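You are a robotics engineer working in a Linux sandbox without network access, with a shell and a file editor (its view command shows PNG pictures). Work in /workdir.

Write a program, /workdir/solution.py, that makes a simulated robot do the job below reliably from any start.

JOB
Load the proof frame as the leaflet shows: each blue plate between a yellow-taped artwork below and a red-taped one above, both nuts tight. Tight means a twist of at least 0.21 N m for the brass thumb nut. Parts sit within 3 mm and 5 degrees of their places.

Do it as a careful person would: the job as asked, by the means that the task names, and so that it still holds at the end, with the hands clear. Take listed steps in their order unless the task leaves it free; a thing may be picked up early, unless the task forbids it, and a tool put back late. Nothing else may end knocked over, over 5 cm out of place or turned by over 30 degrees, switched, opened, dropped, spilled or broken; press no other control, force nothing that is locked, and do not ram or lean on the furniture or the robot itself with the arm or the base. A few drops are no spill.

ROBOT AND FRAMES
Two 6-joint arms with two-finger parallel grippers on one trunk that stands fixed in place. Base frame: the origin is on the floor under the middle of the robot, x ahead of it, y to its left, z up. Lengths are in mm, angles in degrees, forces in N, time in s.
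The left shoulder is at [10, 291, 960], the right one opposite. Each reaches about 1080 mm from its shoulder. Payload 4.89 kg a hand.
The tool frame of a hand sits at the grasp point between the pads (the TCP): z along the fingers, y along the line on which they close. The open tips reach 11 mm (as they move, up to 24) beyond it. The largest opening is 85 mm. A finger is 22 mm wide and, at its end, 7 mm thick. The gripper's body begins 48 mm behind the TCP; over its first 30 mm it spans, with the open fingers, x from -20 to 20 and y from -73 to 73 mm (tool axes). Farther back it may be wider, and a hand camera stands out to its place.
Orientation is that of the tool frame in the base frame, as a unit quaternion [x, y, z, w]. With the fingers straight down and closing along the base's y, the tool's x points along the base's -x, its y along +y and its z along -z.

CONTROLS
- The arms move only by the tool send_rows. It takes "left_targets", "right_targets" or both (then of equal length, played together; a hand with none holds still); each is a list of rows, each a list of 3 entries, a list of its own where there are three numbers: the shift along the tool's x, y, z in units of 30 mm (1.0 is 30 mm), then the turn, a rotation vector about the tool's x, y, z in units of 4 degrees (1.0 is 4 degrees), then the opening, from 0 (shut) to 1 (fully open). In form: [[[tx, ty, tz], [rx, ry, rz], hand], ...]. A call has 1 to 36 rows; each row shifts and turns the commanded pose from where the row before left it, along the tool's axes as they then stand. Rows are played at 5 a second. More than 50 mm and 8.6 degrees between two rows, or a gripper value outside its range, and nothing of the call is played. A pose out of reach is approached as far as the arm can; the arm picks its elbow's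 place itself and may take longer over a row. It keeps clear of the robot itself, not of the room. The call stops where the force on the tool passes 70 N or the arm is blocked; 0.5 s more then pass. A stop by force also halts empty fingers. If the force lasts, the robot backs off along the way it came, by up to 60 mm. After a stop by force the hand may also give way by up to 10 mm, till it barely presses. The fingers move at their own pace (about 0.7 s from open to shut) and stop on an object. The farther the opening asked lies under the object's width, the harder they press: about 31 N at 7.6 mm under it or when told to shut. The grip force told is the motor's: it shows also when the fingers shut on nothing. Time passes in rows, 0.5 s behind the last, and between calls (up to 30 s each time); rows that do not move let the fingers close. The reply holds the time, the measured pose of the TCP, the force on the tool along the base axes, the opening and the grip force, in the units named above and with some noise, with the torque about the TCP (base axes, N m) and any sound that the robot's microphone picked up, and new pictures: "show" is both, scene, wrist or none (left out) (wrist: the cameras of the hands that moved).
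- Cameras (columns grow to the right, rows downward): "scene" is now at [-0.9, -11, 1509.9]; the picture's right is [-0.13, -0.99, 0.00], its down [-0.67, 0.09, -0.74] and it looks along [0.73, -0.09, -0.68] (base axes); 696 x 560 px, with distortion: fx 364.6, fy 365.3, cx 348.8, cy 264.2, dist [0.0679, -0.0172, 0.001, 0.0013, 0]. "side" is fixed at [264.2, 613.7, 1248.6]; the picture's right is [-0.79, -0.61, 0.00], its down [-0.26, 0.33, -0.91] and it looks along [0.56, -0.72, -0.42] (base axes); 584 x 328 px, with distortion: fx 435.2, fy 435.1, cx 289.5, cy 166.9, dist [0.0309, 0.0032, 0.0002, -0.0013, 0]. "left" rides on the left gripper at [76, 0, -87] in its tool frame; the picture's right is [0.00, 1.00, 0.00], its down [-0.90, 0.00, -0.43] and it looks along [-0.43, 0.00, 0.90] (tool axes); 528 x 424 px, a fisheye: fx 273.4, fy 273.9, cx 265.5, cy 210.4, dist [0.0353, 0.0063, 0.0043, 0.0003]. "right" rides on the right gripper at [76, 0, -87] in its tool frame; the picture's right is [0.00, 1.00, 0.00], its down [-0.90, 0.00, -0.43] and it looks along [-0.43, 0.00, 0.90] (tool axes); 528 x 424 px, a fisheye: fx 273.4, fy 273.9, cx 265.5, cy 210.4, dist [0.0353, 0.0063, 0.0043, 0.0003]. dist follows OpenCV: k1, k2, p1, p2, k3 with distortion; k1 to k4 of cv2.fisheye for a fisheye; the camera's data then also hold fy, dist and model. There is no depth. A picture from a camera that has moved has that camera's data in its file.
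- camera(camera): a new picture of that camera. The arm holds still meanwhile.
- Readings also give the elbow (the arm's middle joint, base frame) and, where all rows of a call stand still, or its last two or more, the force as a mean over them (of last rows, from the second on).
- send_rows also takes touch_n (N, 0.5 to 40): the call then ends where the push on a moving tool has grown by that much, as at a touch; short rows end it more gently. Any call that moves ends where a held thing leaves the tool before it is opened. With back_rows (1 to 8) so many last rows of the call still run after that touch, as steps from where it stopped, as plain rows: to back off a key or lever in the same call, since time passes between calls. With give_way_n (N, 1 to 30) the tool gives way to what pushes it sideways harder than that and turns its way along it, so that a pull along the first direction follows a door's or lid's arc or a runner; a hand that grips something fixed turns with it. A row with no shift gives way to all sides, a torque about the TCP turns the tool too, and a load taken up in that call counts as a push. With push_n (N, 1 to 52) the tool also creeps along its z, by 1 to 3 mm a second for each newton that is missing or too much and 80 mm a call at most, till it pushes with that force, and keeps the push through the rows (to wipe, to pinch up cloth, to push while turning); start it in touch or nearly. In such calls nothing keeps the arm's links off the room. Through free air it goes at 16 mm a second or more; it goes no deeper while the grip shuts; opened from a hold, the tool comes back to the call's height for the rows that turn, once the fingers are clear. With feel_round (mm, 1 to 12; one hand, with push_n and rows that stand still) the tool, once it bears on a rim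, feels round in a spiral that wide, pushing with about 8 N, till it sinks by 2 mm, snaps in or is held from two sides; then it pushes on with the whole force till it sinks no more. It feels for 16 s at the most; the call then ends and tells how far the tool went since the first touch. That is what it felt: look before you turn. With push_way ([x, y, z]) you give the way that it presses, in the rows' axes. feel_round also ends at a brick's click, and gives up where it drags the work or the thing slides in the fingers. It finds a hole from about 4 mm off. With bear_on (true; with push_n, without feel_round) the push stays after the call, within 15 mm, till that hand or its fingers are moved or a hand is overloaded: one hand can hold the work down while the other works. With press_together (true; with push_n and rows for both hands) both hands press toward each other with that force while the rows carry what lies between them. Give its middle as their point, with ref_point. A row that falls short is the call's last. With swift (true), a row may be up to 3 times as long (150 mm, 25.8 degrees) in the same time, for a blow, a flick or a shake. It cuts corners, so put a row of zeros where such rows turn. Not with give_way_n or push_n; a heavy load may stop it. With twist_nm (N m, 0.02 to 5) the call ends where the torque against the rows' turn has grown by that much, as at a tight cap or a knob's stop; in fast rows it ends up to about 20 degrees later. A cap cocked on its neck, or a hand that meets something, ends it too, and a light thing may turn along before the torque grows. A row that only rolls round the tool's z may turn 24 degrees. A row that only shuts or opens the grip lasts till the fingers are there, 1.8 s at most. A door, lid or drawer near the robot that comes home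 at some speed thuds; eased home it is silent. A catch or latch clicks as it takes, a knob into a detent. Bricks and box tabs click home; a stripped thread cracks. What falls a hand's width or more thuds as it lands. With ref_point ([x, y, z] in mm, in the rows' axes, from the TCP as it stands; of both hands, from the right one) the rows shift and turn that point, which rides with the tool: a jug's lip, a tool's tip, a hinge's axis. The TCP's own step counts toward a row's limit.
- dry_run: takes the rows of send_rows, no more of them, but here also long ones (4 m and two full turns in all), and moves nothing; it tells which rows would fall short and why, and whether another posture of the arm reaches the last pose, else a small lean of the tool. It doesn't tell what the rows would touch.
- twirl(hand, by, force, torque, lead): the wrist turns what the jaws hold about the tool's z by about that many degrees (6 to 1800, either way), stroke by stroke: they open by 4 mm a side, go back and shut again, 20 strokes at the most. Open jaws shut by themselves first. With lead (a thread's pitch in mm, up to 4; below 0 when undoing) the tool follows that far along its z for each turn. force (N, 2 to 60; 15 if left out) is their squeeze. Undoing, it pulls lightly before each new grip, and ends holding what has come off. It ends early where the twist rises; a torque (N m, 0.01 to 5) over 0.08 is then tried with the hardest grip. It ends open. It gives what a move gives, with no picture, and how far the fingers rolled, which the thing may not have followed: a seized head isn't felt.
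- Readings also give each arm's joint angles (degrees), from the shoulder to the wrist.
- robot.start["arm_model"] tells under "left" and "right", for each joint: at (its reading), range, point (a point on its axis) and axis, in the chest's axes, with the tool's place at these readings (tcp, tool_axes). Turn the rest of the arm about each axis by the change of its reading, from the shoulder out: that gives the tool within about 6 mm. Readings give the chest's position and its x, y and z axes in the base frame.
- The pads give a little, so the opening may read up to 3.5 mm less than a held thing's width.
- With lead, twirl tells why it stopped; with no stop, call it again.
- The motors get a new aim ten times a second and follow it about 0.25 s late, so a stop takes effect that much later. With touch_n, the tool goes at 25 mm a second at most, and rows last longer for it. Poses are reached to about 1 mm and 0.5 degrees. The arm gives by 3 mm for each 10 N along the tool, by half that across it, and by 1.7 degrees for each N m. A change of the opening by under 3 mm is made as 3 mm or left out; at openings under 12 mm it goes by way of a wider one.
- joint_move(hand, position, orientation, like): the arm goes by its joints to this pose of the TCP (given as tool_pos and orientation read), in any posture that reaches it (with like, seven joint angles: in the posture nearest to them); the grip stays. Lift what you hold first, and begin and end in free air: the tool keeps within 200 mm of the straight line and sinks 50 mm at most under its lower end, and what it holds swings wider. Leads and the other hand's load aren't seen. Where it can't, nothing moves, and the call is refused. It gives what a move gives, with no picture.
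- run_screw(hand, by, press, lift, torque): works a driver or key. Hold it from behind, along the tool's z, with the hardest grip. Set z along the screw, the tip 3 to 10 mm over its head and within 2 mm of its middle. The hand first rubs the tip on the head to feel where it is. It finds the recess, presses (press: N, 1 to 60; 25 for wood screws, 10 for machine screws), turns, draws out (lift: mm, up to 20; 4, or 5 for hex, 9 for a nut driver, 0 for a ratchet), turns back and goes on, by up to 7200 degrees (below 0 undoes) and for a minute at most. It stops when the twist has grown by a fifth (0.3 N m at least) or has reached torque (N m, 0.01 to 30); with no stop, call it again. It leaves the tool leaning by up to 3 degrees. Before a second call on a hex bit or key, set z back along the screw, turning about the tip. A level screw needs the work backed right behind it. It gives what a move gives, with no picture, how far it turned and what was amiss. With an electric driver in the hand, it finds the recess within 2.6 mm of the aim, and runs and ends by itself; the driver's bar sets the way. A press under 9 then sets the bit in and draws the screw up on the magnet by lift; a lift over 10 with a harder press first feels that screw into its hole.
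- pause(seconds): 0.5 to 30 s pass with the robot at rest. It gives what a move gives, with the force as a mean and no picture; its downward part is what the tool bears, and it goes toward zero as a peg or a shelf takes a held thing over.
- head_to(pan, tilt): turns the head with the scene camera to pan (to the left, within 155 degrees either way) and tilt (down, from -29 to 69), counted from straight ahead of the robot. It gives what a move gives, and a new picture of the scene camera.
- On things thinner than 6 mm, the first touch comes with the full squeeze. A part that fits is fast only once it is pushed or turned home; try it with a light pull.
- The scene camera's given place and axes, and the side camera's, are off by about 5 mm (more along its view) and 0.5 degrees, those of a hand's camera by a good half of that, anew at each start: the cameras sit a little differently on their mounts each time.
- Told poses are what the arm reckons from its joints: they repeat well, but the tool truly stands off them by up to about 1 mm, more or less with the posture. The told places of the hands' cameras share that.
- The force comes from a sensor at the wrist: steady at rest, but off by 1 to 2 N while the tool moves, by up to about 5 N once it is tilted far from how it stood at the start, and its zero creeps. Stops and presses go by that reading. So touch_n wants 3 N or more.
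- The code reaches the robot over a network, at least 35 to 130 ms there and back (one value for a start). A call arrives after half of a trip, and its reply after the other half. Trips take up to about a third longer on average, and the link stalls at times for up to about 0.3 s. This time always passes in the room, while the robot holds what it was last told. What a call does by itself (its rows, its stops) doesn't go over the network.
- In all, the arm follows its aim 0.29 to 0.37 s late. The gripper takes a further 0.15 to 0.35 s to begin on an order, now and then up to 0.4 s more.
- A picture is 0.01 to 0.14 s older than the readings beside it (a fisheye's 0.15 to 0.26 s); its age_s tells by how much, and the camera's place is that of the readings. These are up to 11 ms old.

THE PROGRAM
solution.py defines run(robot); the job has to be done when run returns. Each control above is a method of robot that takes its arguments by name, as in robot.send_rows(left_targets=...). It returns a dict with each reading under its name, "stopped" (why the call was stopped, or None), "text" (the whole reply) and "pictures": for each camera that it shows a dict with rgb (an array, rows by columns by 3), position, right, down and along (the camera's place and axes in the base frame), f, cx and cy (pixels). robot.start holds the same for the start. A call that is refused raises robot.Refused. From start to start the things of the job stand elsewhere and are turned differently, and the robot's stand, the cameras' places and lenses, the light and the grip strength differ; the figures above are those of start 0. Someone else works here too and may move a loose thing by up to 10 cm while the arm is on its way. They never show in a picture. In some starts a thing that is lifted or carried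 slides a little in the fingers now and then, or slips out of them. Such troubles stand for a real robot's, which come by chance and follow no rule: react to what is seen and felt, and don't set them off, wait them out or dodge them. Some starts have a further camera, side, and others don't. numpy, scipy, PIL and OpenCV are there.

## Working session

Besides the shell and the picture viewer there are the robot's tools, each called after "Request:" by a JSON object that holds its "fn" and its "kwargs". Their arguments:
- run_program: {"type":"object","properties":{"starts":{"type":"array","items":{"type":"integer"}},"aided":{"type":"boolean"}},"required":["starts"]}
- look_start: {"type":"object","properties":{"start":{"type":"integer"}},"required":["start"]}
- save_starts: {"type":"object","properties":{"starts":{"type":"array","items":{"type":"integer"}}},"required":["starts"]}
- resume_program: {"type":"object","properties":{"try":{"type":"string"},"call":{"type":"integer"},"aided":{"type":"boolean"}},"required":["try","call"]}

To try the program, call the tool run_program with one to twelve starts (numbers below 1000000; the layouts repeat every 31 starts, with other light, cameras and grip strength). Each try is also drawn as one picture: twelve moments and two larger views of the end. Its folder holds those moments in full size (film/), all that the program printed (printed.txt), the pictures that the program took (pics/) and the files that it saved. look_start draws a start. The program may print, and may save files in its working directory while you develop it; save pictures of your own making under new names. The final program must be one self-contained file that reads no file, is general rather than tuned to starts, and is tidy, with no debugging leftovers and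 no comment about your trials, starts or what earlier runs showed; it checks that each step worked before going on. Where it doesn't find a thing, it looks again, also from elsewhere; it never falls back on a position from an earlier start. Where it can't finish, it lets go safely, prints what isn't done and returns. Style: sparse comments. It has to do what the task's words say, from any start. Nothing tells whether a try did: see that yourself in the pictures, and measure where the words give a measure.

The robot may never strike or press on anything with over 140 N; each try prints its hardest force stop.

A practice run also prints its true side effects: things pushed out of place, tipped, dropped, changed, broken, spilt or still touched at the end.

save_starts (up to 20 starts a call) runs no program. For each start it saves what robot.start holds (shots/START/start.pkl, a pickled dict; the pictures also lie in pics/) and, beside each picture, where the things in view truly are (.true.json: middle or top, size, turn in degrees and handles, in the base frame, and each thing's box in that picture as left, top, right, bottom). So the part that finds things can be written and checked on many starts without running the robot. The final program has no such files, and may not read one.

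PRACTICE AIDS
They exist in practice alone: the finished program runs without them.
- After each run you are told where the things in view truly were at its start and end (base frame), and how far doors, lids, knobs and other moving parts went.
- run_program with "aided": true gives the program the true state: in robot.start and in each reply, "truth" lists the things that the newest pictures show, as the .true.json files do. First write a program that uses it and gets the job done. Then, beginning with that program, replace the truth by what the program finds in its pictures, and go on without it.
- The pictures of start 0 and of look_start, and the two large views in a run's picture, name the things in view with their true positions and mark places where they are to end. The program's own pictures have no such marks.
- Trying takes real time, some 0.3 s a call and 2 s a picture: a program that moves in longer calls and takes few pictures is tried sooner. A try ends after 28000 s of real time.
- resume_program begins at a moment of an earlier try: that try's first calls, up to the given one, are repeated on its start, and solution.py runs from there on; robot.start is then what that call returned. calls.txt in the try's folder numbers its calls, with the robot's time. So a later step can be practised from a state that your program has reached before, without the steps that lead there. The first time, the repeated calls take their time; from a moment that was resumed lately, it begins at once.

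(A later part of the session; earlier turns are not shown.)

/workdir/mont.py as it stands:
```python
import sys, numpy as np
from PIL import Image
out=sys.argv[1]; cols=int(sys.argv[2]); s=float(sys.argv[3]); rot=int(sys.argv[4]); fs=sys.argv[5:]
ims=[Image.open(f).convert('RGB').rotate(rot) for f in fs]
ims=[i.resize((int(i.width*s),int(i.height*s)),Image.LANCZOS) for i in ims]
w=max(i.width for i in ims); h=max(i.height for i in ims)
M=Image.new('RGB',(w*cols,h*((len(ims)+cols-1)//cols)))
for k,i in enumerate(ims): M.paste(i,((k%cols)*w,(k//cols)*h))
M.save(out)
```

View /workdir/tmp/a.png

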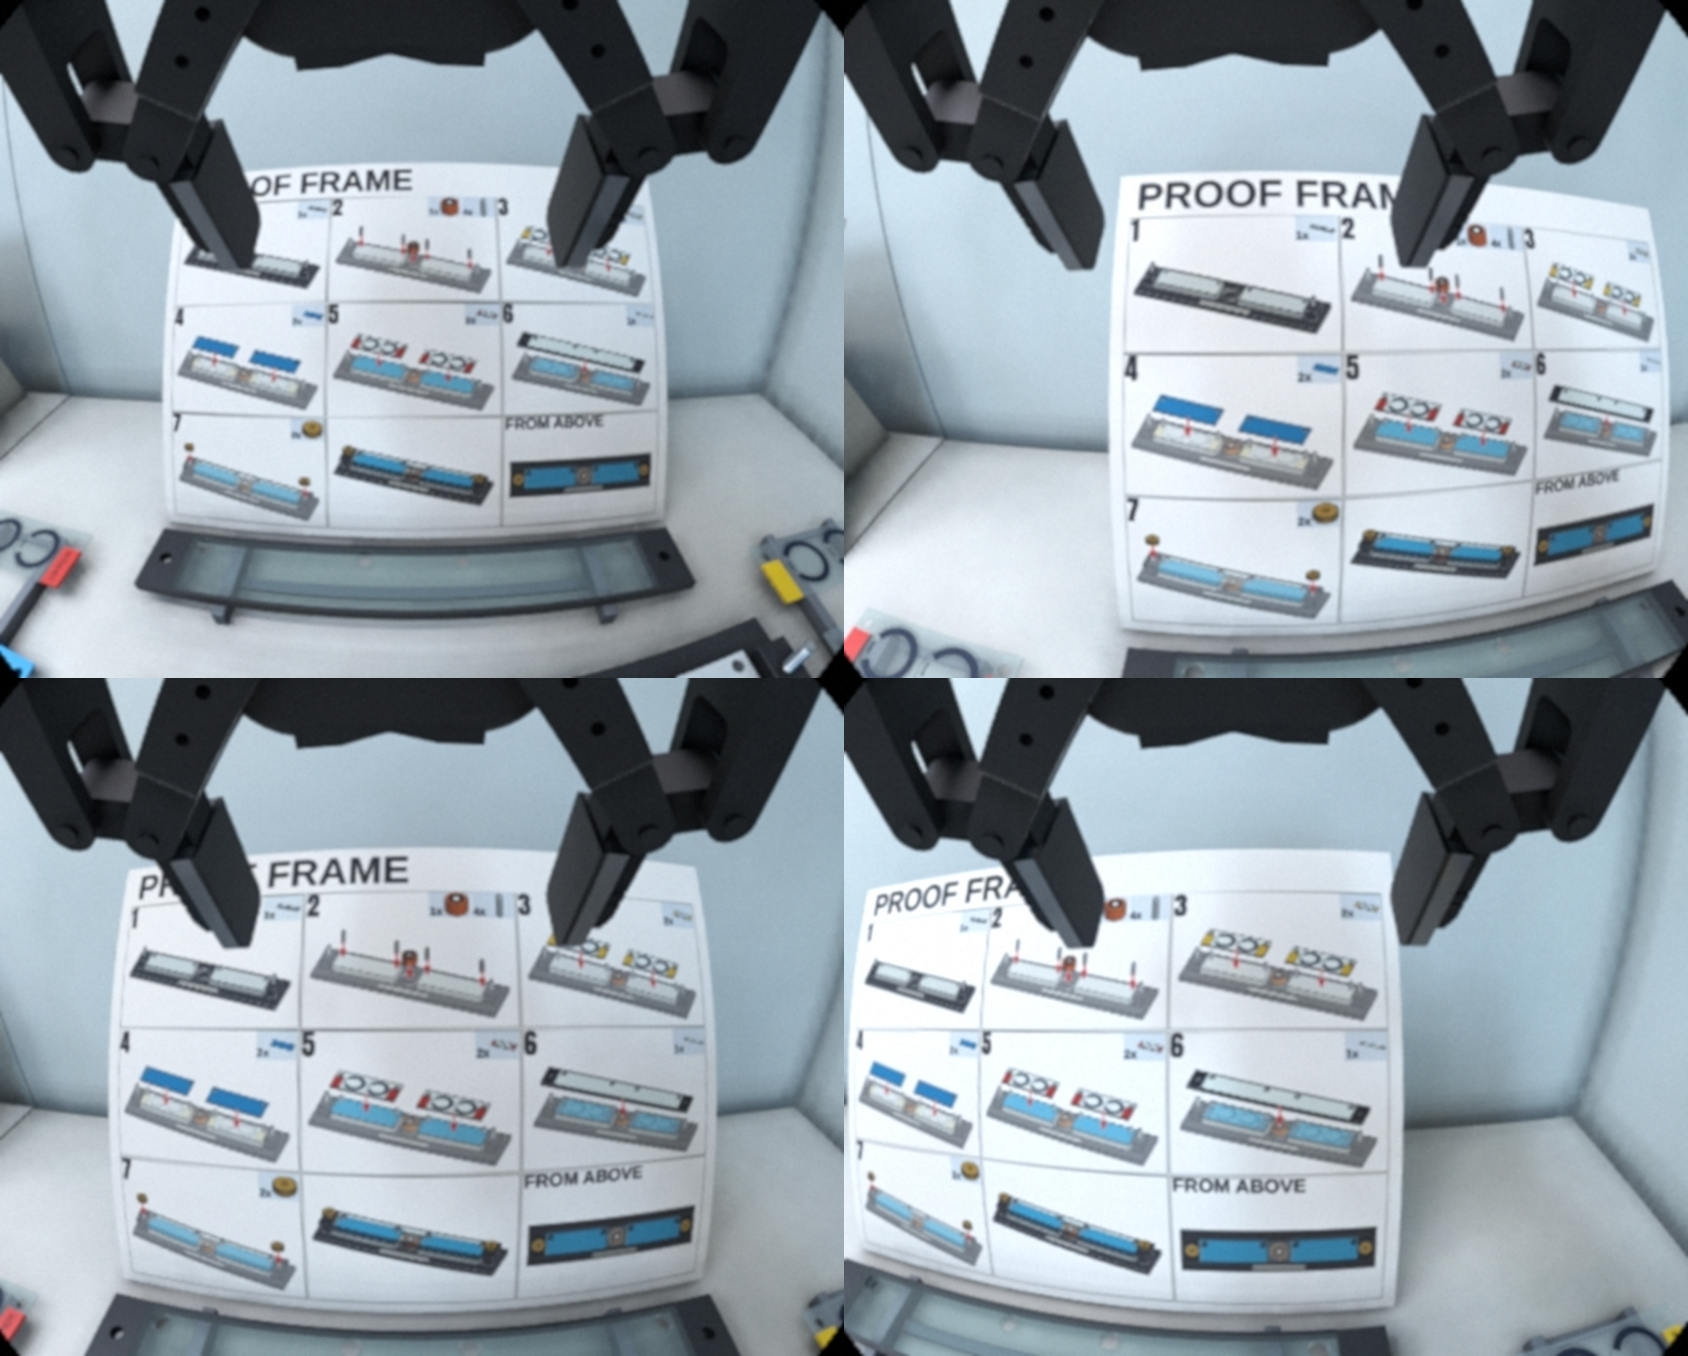

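View /workdir/tmp/b.png

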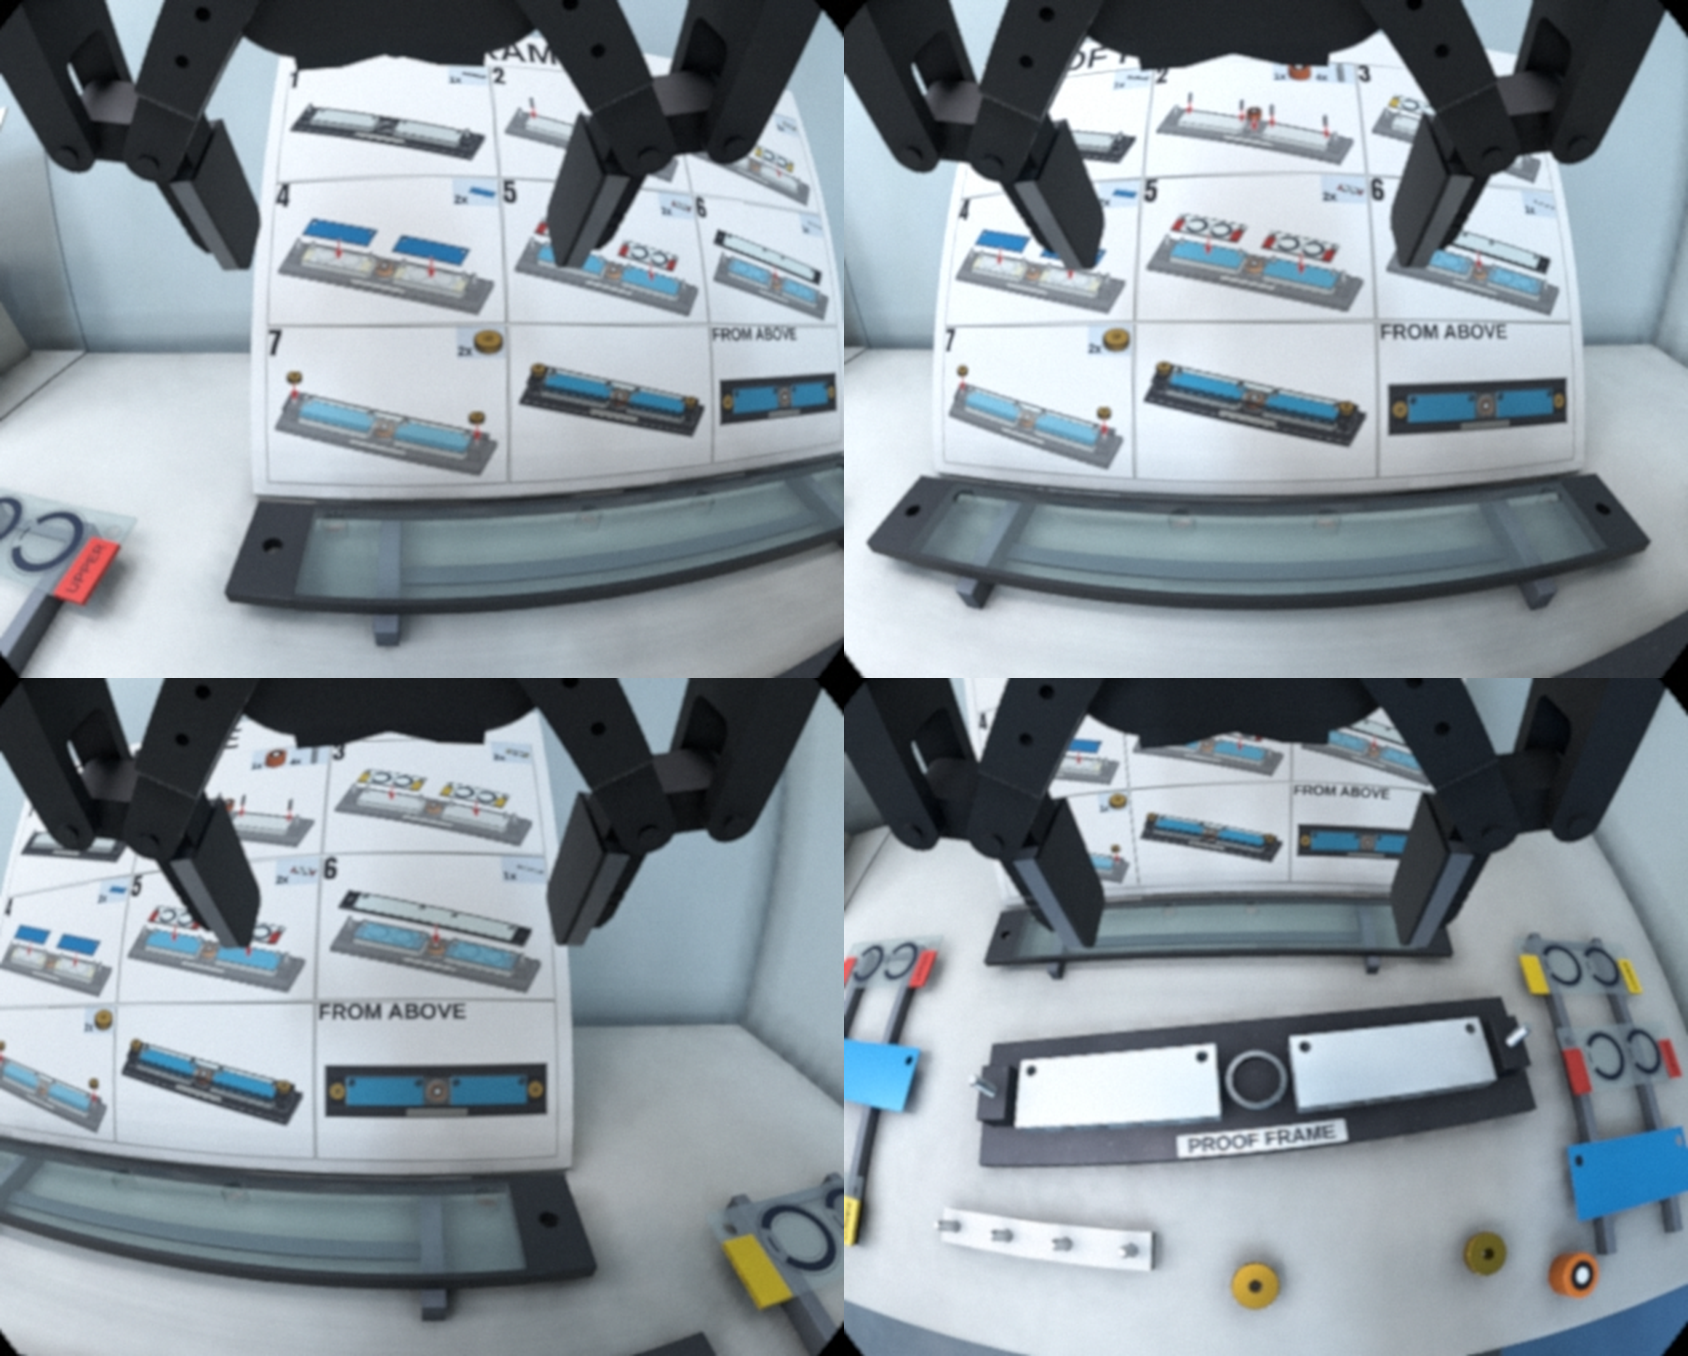

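```bash
cd /workdir; P=runs/003_start0/pics; python3 mont.py tmp/a.png 2 1.6 180 $P/024_right.png $P/026_right.png $P/029_right.png $P/031_right.png;  python3 mont.py tmp/b.png 2 1.6 180 $P/033_right.png $P/036_right.png $P/038_right.png $P/040_right.png; python3 mont.py tmp/c.png 2 1.6 180 $P/043_right.png $P/045_right.png; python3 mont.py tmp/d.png 1 1.8 0 $P/003_scene.png
```

```text
(no output)
```

View /workdir/tmp/a.png

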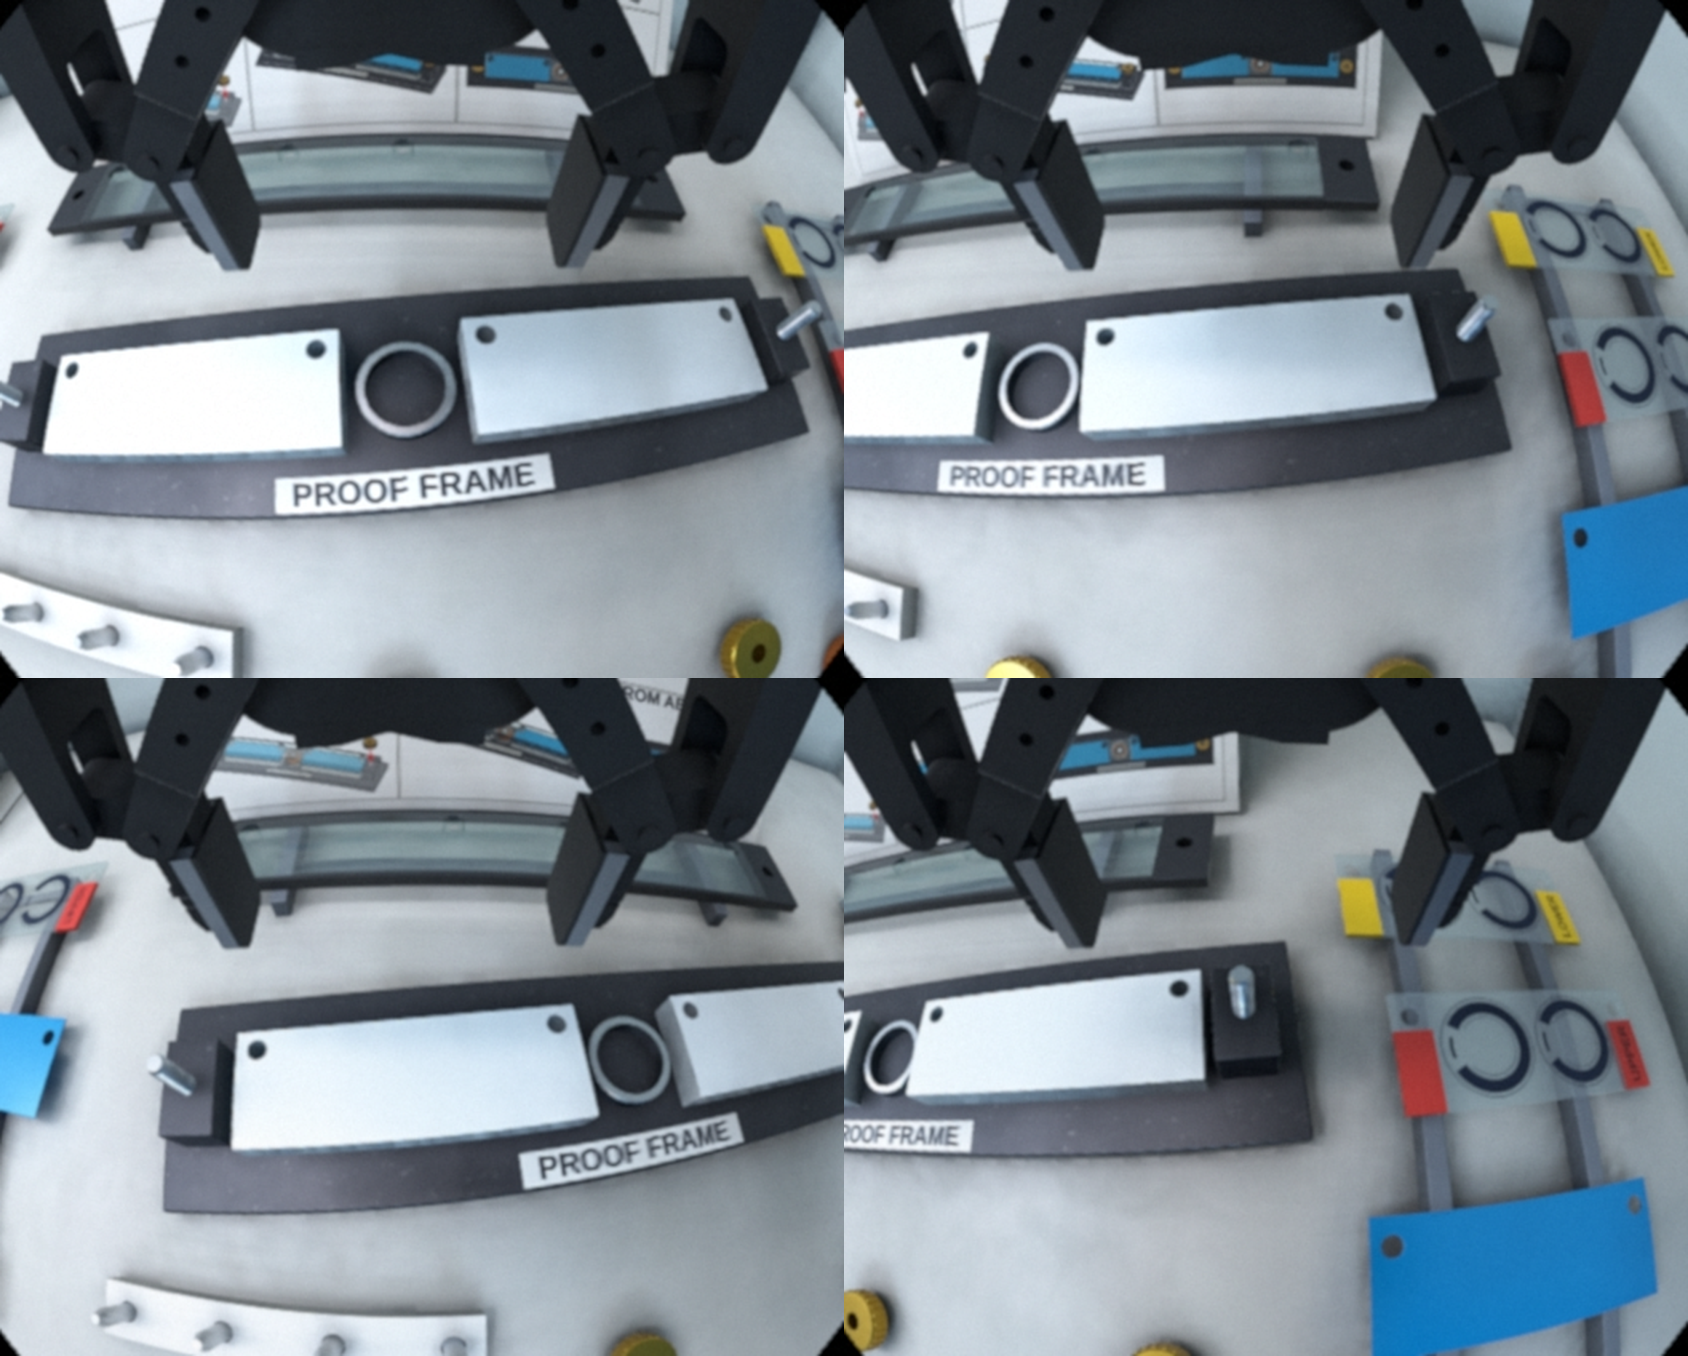

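View /workdir/tmp/b.png

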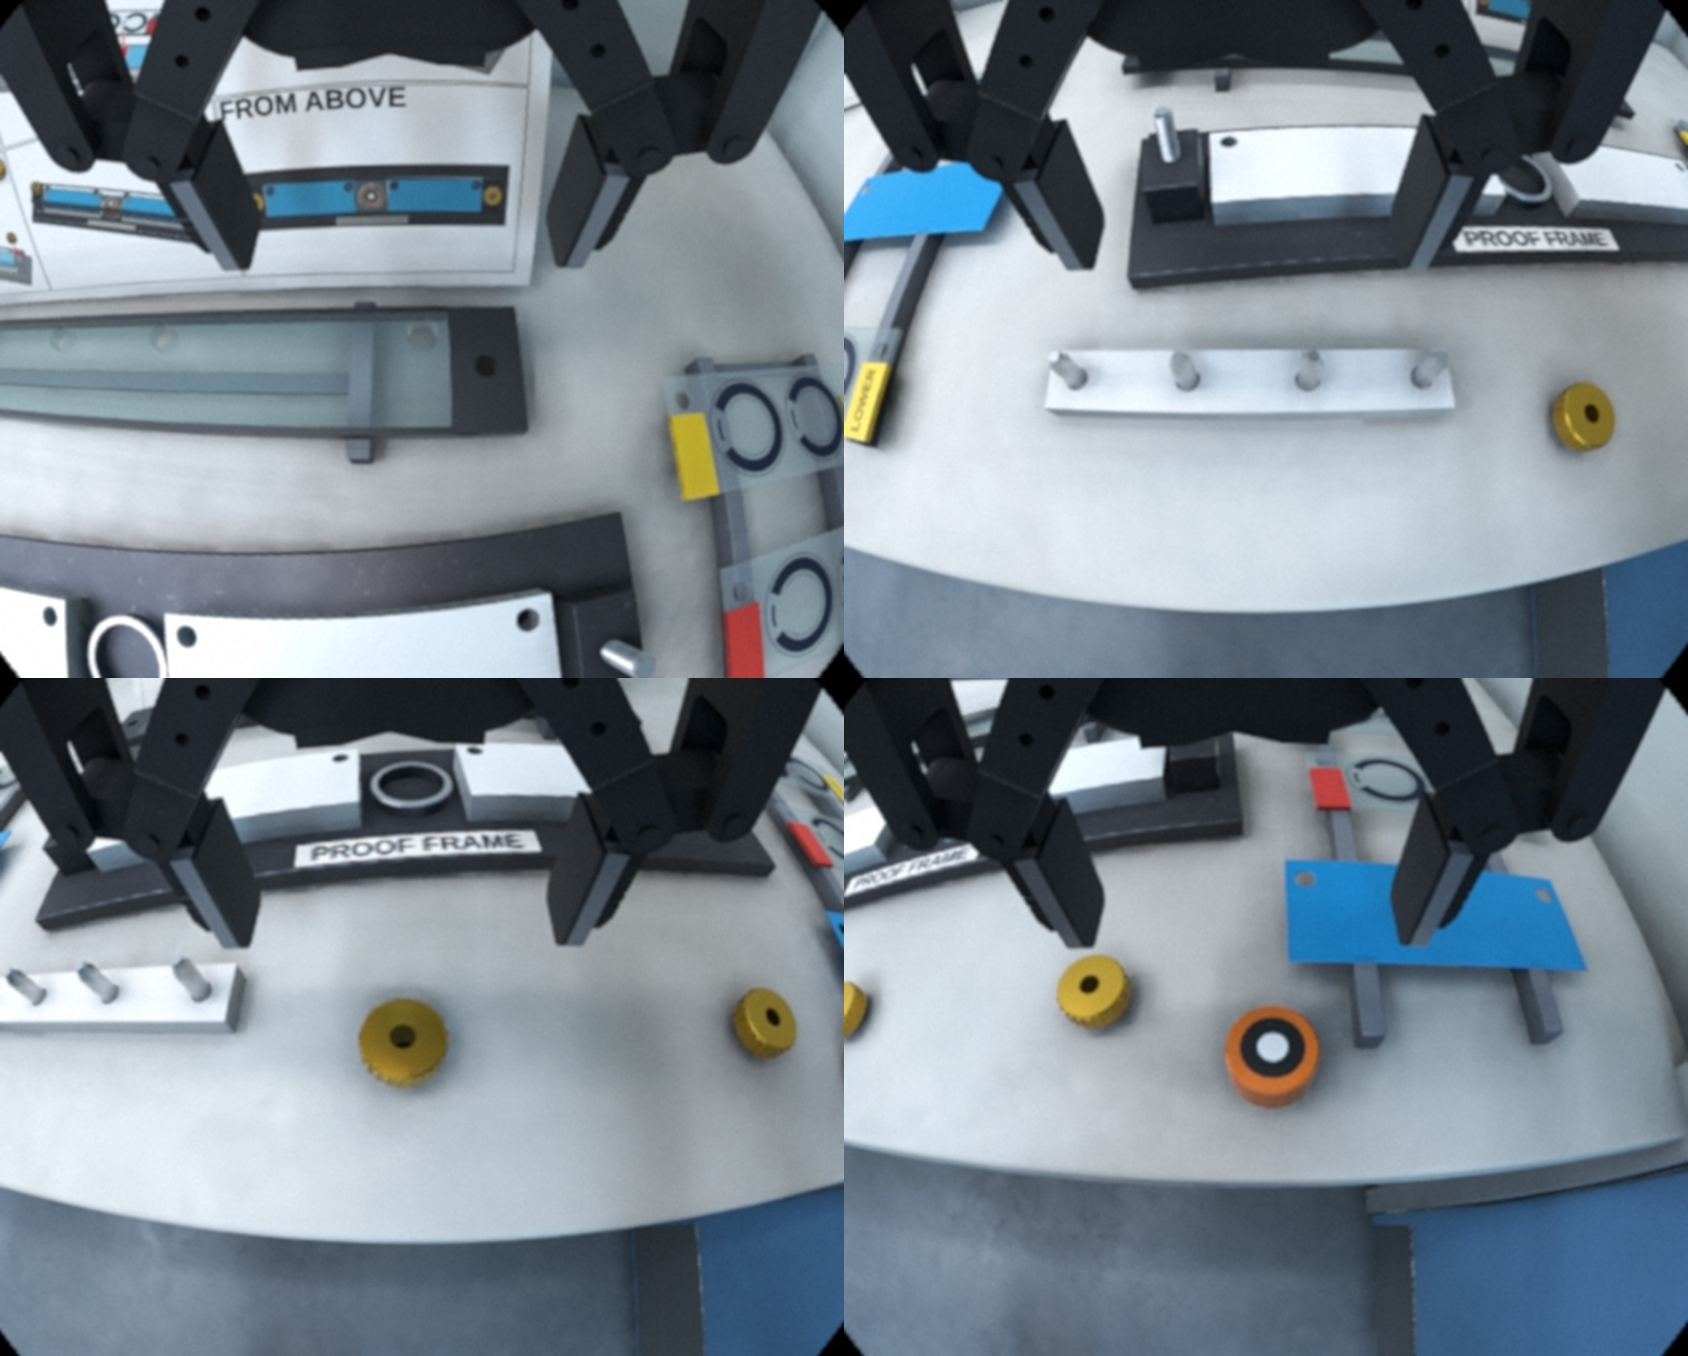

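View /workdir/tmp/c.png

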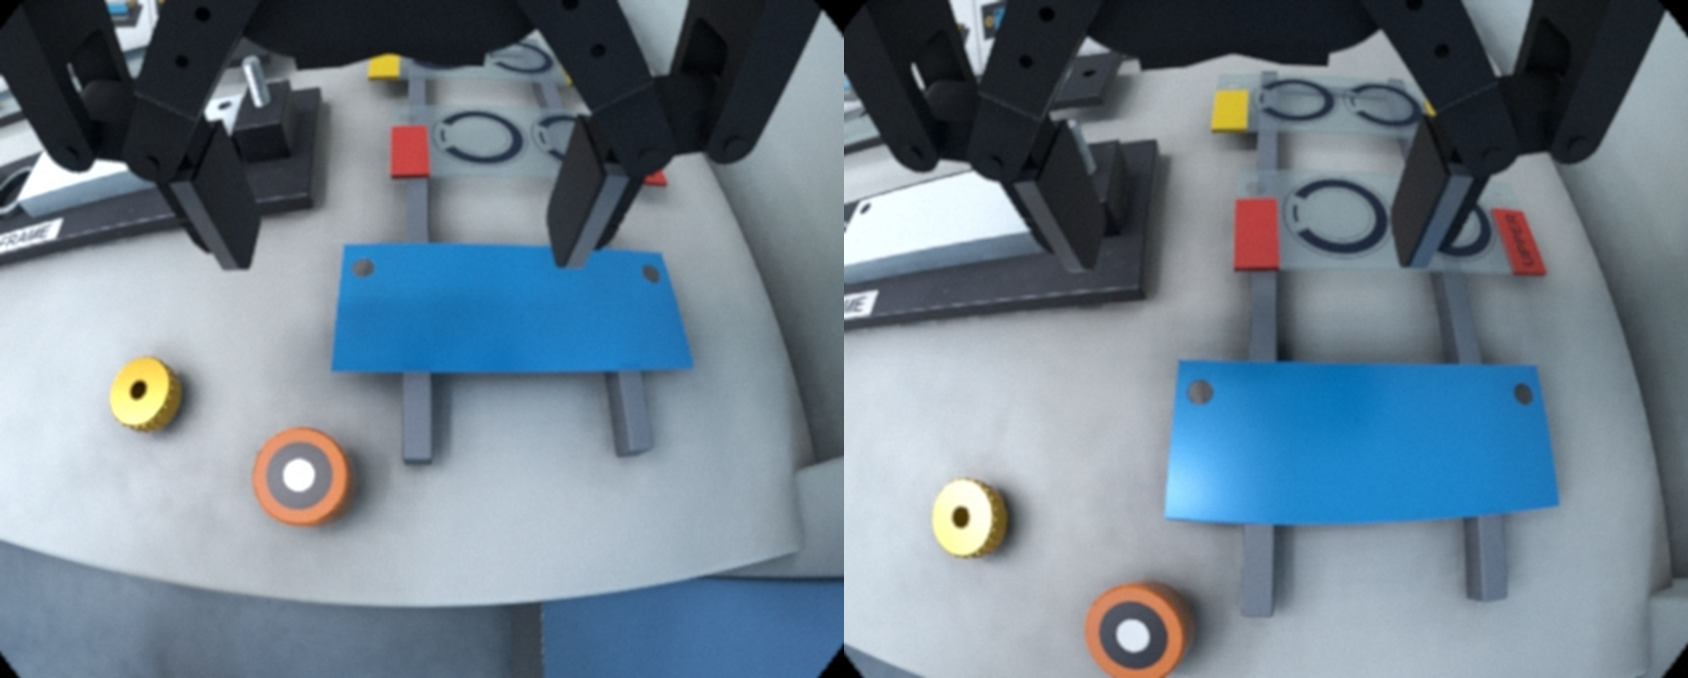

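View /workdir/tmp/d.png

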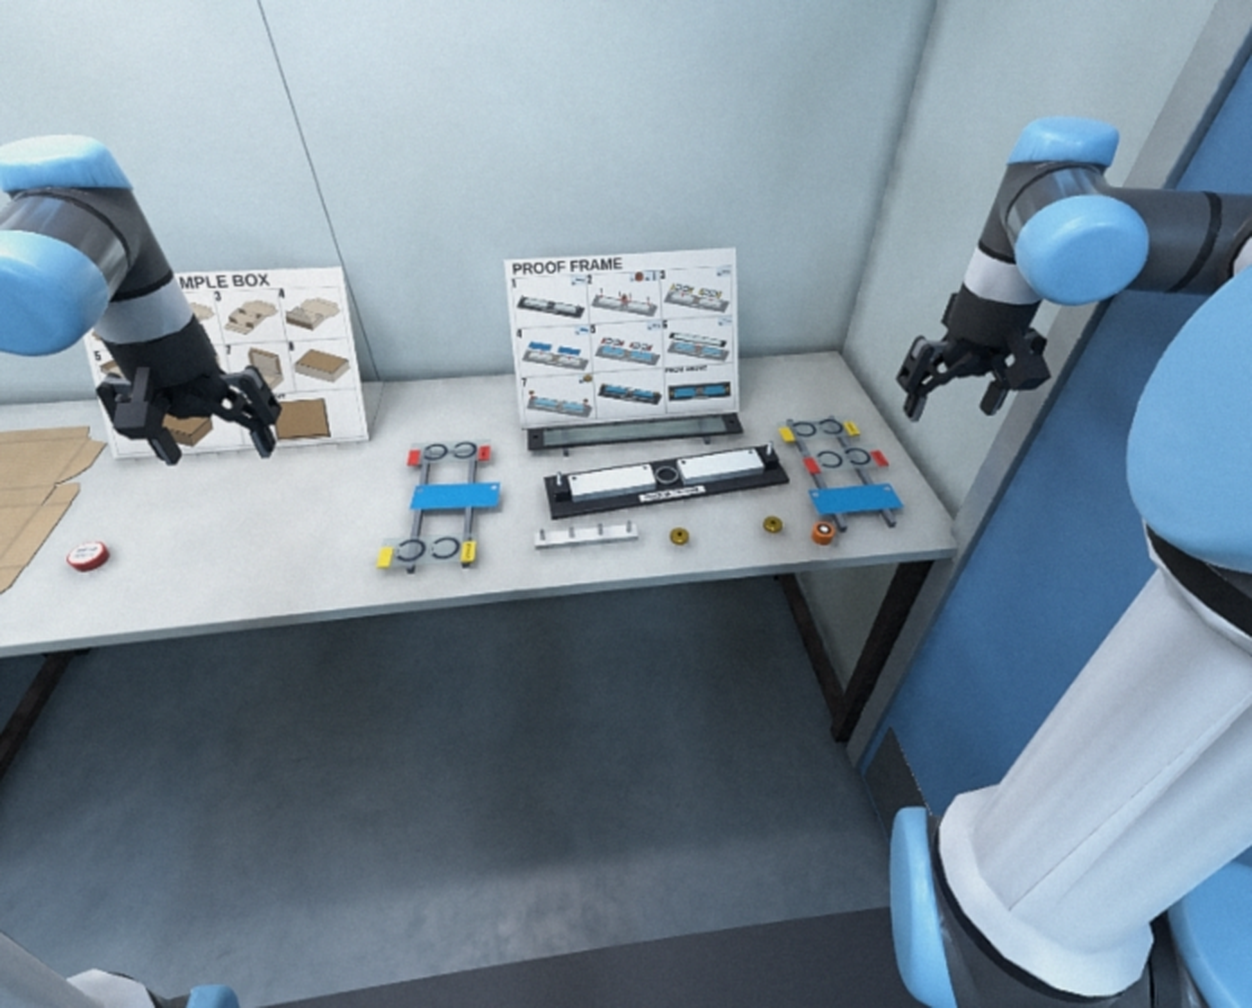

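```bash
cd /workdir; cat > vt.py <<'E'
import numpy as np, cv2, json, pickle
from PIL import Image
def load(f):
    f=f.replace('.png','')
    p=json.load(open(f+'.json')); p={k:(np.array(v,float) if isinstance(v,list) else v) for k,v in p.items()}
    p['rgb']=np.array(Image.open(f+'.png').convert('RGB')); return p
def proj(p,P):
    P=np.asarray(P,float); R=np.array([p['right'],p['down'],p['along']]); c=(P-p['position'])@R.T
    d=p['dist']
    if p['model']=='fisheye':
        r=np.hypot(c[...,0],c[...,1])+1e-12; th=np.arctan2(r,c[...,2]); t2=th*th
        k=th*(1+t2*(d[0]+t2*(d[1]+t2*(d[2]+t2*d[3]))))/r
        x,y=c[...,0]*k,c[...,1]*k
    else:
        a,b=c[...,0]/c[...,2],c[...,1]/c[...,2]; r2=a*a+b*b; k=1+r2*(d[0]+r2*(d[1]+r2*d[4]))
        x=a*k+2*d[2]*a*b+d[3]*(r2+2*a*a); y=b*k+d[2]*(r2+2*b*b)+2*d[3]*a*b
    return np.stack([p['f']*x+p['cx'],p['fy']*y+p['cy']],-1)
def ray(p,uv):
    uv=np.asarray(uv,float); x=(uv[...,0]-p['cx'])/p['f']; y=(uv[...,1]-p['cy'])/p['fy']; d=p['dist']
    if p['model']=='fisheye':
        rd=np.hypot(x,y)+1e-12; th=rd.copy()
        for _ in range(10):
            t2=th*th; th=rd/(1+t2*(d[0]+t2*(d[1]+t2*(d[2]+t2*d[3]))))
        c=np.stack([x/rd*np.sin(th),y/rd*np.sin(th),np.cos(th)],-1)
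    else:
        a,b=x.copy(),y.copy()
        for _ in range(15):
            r2=a*a+b*b; k=1+r2*(d[0]+r2*(d[1]+r2*d[4]))
            a,b=(x-2*d[2]*a*b-d[3]*(r2+2*a*a))/k,(y-d[2]*(r2+2*b*b)-2*d[3]*a*b)/k
        c=np.stack([a,b,np.ones_like(a)],-1); c/=np.linalg.norm(c,axis=-1,keepdims=True)
    return c@np.array([p['right'],p['down'],p['along']])
def onz(p,uv,z):
    r=ray(p,uv); return p['position']+r*((z-p['position'][2])/r[...,2])[...,None]
def rect(p,c,yaw,w,h,res=0.25,grid=10,ex=None,ey=None):
    """picture right = part's +x (yaw), picture up = part's +y"""
    a=np.radians(yaw)
    if ex is None: ex=np.array([np.cos(a),np.sin(a),0]); ey=np.array([-np.sin(a),np.cos(a),0])
    u=np.arange(-w/2,w/2,res); v=np.arange(h/2,-h/2,-res); U,V=np.meshgrid(u,v)
    uv=proj(p,np.array(c)+U[...,None]*ex+V[...,None]*ey).astype(np.float32)
    im=cv2.remap(p['rgb'],uv[...,0],uv[...,1],cv2.INTER_CUBIC)
    if grid:
        for g in np.arange(-int(w/2/grid)*grid,w/2,grid):
            for k in np.arange(-int(h/2/grid)*grid,h/2,grid):
                q=(int(round((g+w/2)/res)),int(round((h/2-k)/res)))
                cv2.circle(im,q,2 if (g%50 or k%50) else 3,(255,0,255) if (g or k) else (0,255,0),-1)
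    return im
def save(f,im): Image.fromarray(im).save(f)
def tri(obs):
    A=np.zeros((3,3));b=np.zeros(3)
    for p,uv in obs:
        r=ray(p,uv); M=np.eye(3)-np.outer(r,r); A+=M; b+=M@p['position']
    X=np.linalg.solve(A,b); return X,[np.round(proj(p,X)-uv,1) for p,uv in obs]
E
python3 - <<'E'
from vt import *
P='runs/003_start0/pics/%03d_right'
ps={i:load(P%i) for i in (22,24,26,29,31,33,36,38,40,43,45,47)}
def holes(p):
    g=cv2.cvtColor(p['rgb'],cv2.COLOR_RGB2GRAY)
    out=[]
    for lx in (-152,-33,33,152):
        a=np.radians(-85); X=np.array([812,-187,772.])+lx*np.array([np.cos(a),np.sin(a),0])+18*np.array([-np.sin(a),np.cos(a),0])
        im=rect(p,X,-85,24,24,0.1,0); g=cv2.cvtColor(im,cv2.COLOR_RGB2GRAY)
        m=(g<0.6*np.percentile(g,80)).astype(np.uint8)
        n,l,st,ce=cv2.connectedComponentsWithStats(m)
        r=None
        for k in range(1,n):
            if 3000<st[k,4]<9000 and st[k,0]>0 and st[k,1]>0 and st[k,0]+st[k,2]<240 and st[k,1]+st[k,3]<240:
                Q=X+(ce[k,0]*.1-12)*np.array([np.cos(a),np.sin(a),0])+(12-ce[k,1]*.1)*np.array([-np.sin(a),np.cos(a),0])
                r=(proj(p,Q),2*np.sqrt(st[k,4]/np.pi)*.1)
        out.append(r)
    return out
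H={i:holes(ps[i]) for i in (22,24,26,29,31,33)}
XX=[]
for k in range(4):
    obs=[(ps[i],H[i][k][0]) for i in H if H[i][k]]
    X,res=tri(obs); XX.append(X); print(X.round(2),res,[round(H[i][k][1],1) for i in H if H[i][k]])
XX=np.array(XX); print(np.linalg.norm(np.diff(XX,axis=0),axis=1),XX.mean(0),np.degrees(np.arctan2(*(XX[3]-XX[0])[1::-1])))
E
```

```text
[813.5  -23.03 767.41] [array([0.3, 0.1]), array([-0.4, -0.2])] [np.float64(6.9), np.float64(7.2)]
[ 824.07 -146.67  770.1 ] [array([0.1, 0.1]), array([0.2, 0. ]), array([-0.5,  0.6]), array([ 0.1, -0.9]), array([ 0.2, -0.1])] [np.float64(6.8), np.float64(7.4), np.float64(7.4), np.float64(7.3), np.float64(7.4)]
[ 830.46 -214.34  770.03] [array([0.2, 0.1]), array([ 0.1, -0.2]), array([-0.3,  0.5]), array([-0., -1.]), array([-0.3,  0.5]), array([ 0.5, -0.1])] [np.float64(6.8), np.float64(7.5), np.float64(7.5), np.float64(7.1), np.float64(7.3), np.float64(7.7)]
[ 842.01 -335.98  769.66] [array([ 0.2, -0.1]), array([-0.2, -0.3]), array([-0.2,  0.2]), array([-0.3,  0.5]), array([ 0.5, -0.2])] [np.float64(6.4), np.float64(6.7), np.float64(7.4), np.float64(7.7), np.float64(7.7)]
[124.12919669  67.97018081 122.18678305] [ 827.51165277 -180.00677697  769.30028517] -84.7962203014225
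```

```bash
cd /workdir; python3 - <<'E'
from vt import *
P='runs/003_start0/pics/%03d_right'
ps={i:load(P%i) for i in (22,24,26,29,31,33,36,38,40,43,45,47)}
a=np.radians(-84.8); ex=np.array([np.cos(a),np.sin(a),0]); ey=np.array([-np.sin(a),np.cos(a),0])
c=np.array([827.26,-180.5,770])-18*ey
save('tmp/a.png',np.vstack([rect(ps[24],c,-84.8,300,110,.2),rect(ps[31],c+100*ex,-84.8,300,110,.2),rect(ps[29],c-100*ex,-84.8,300,110,.2)]))
save('tmp/b.png',np.vstack([rect(ps[47],[721,-480,755],-90,200,80,.14),rect(ps[47],[819,-497,755],-88,200,80,.14),rect(ps[31],[819,-497,755],-88,200,80,.14)]))
E
```

```text
(no output)
```

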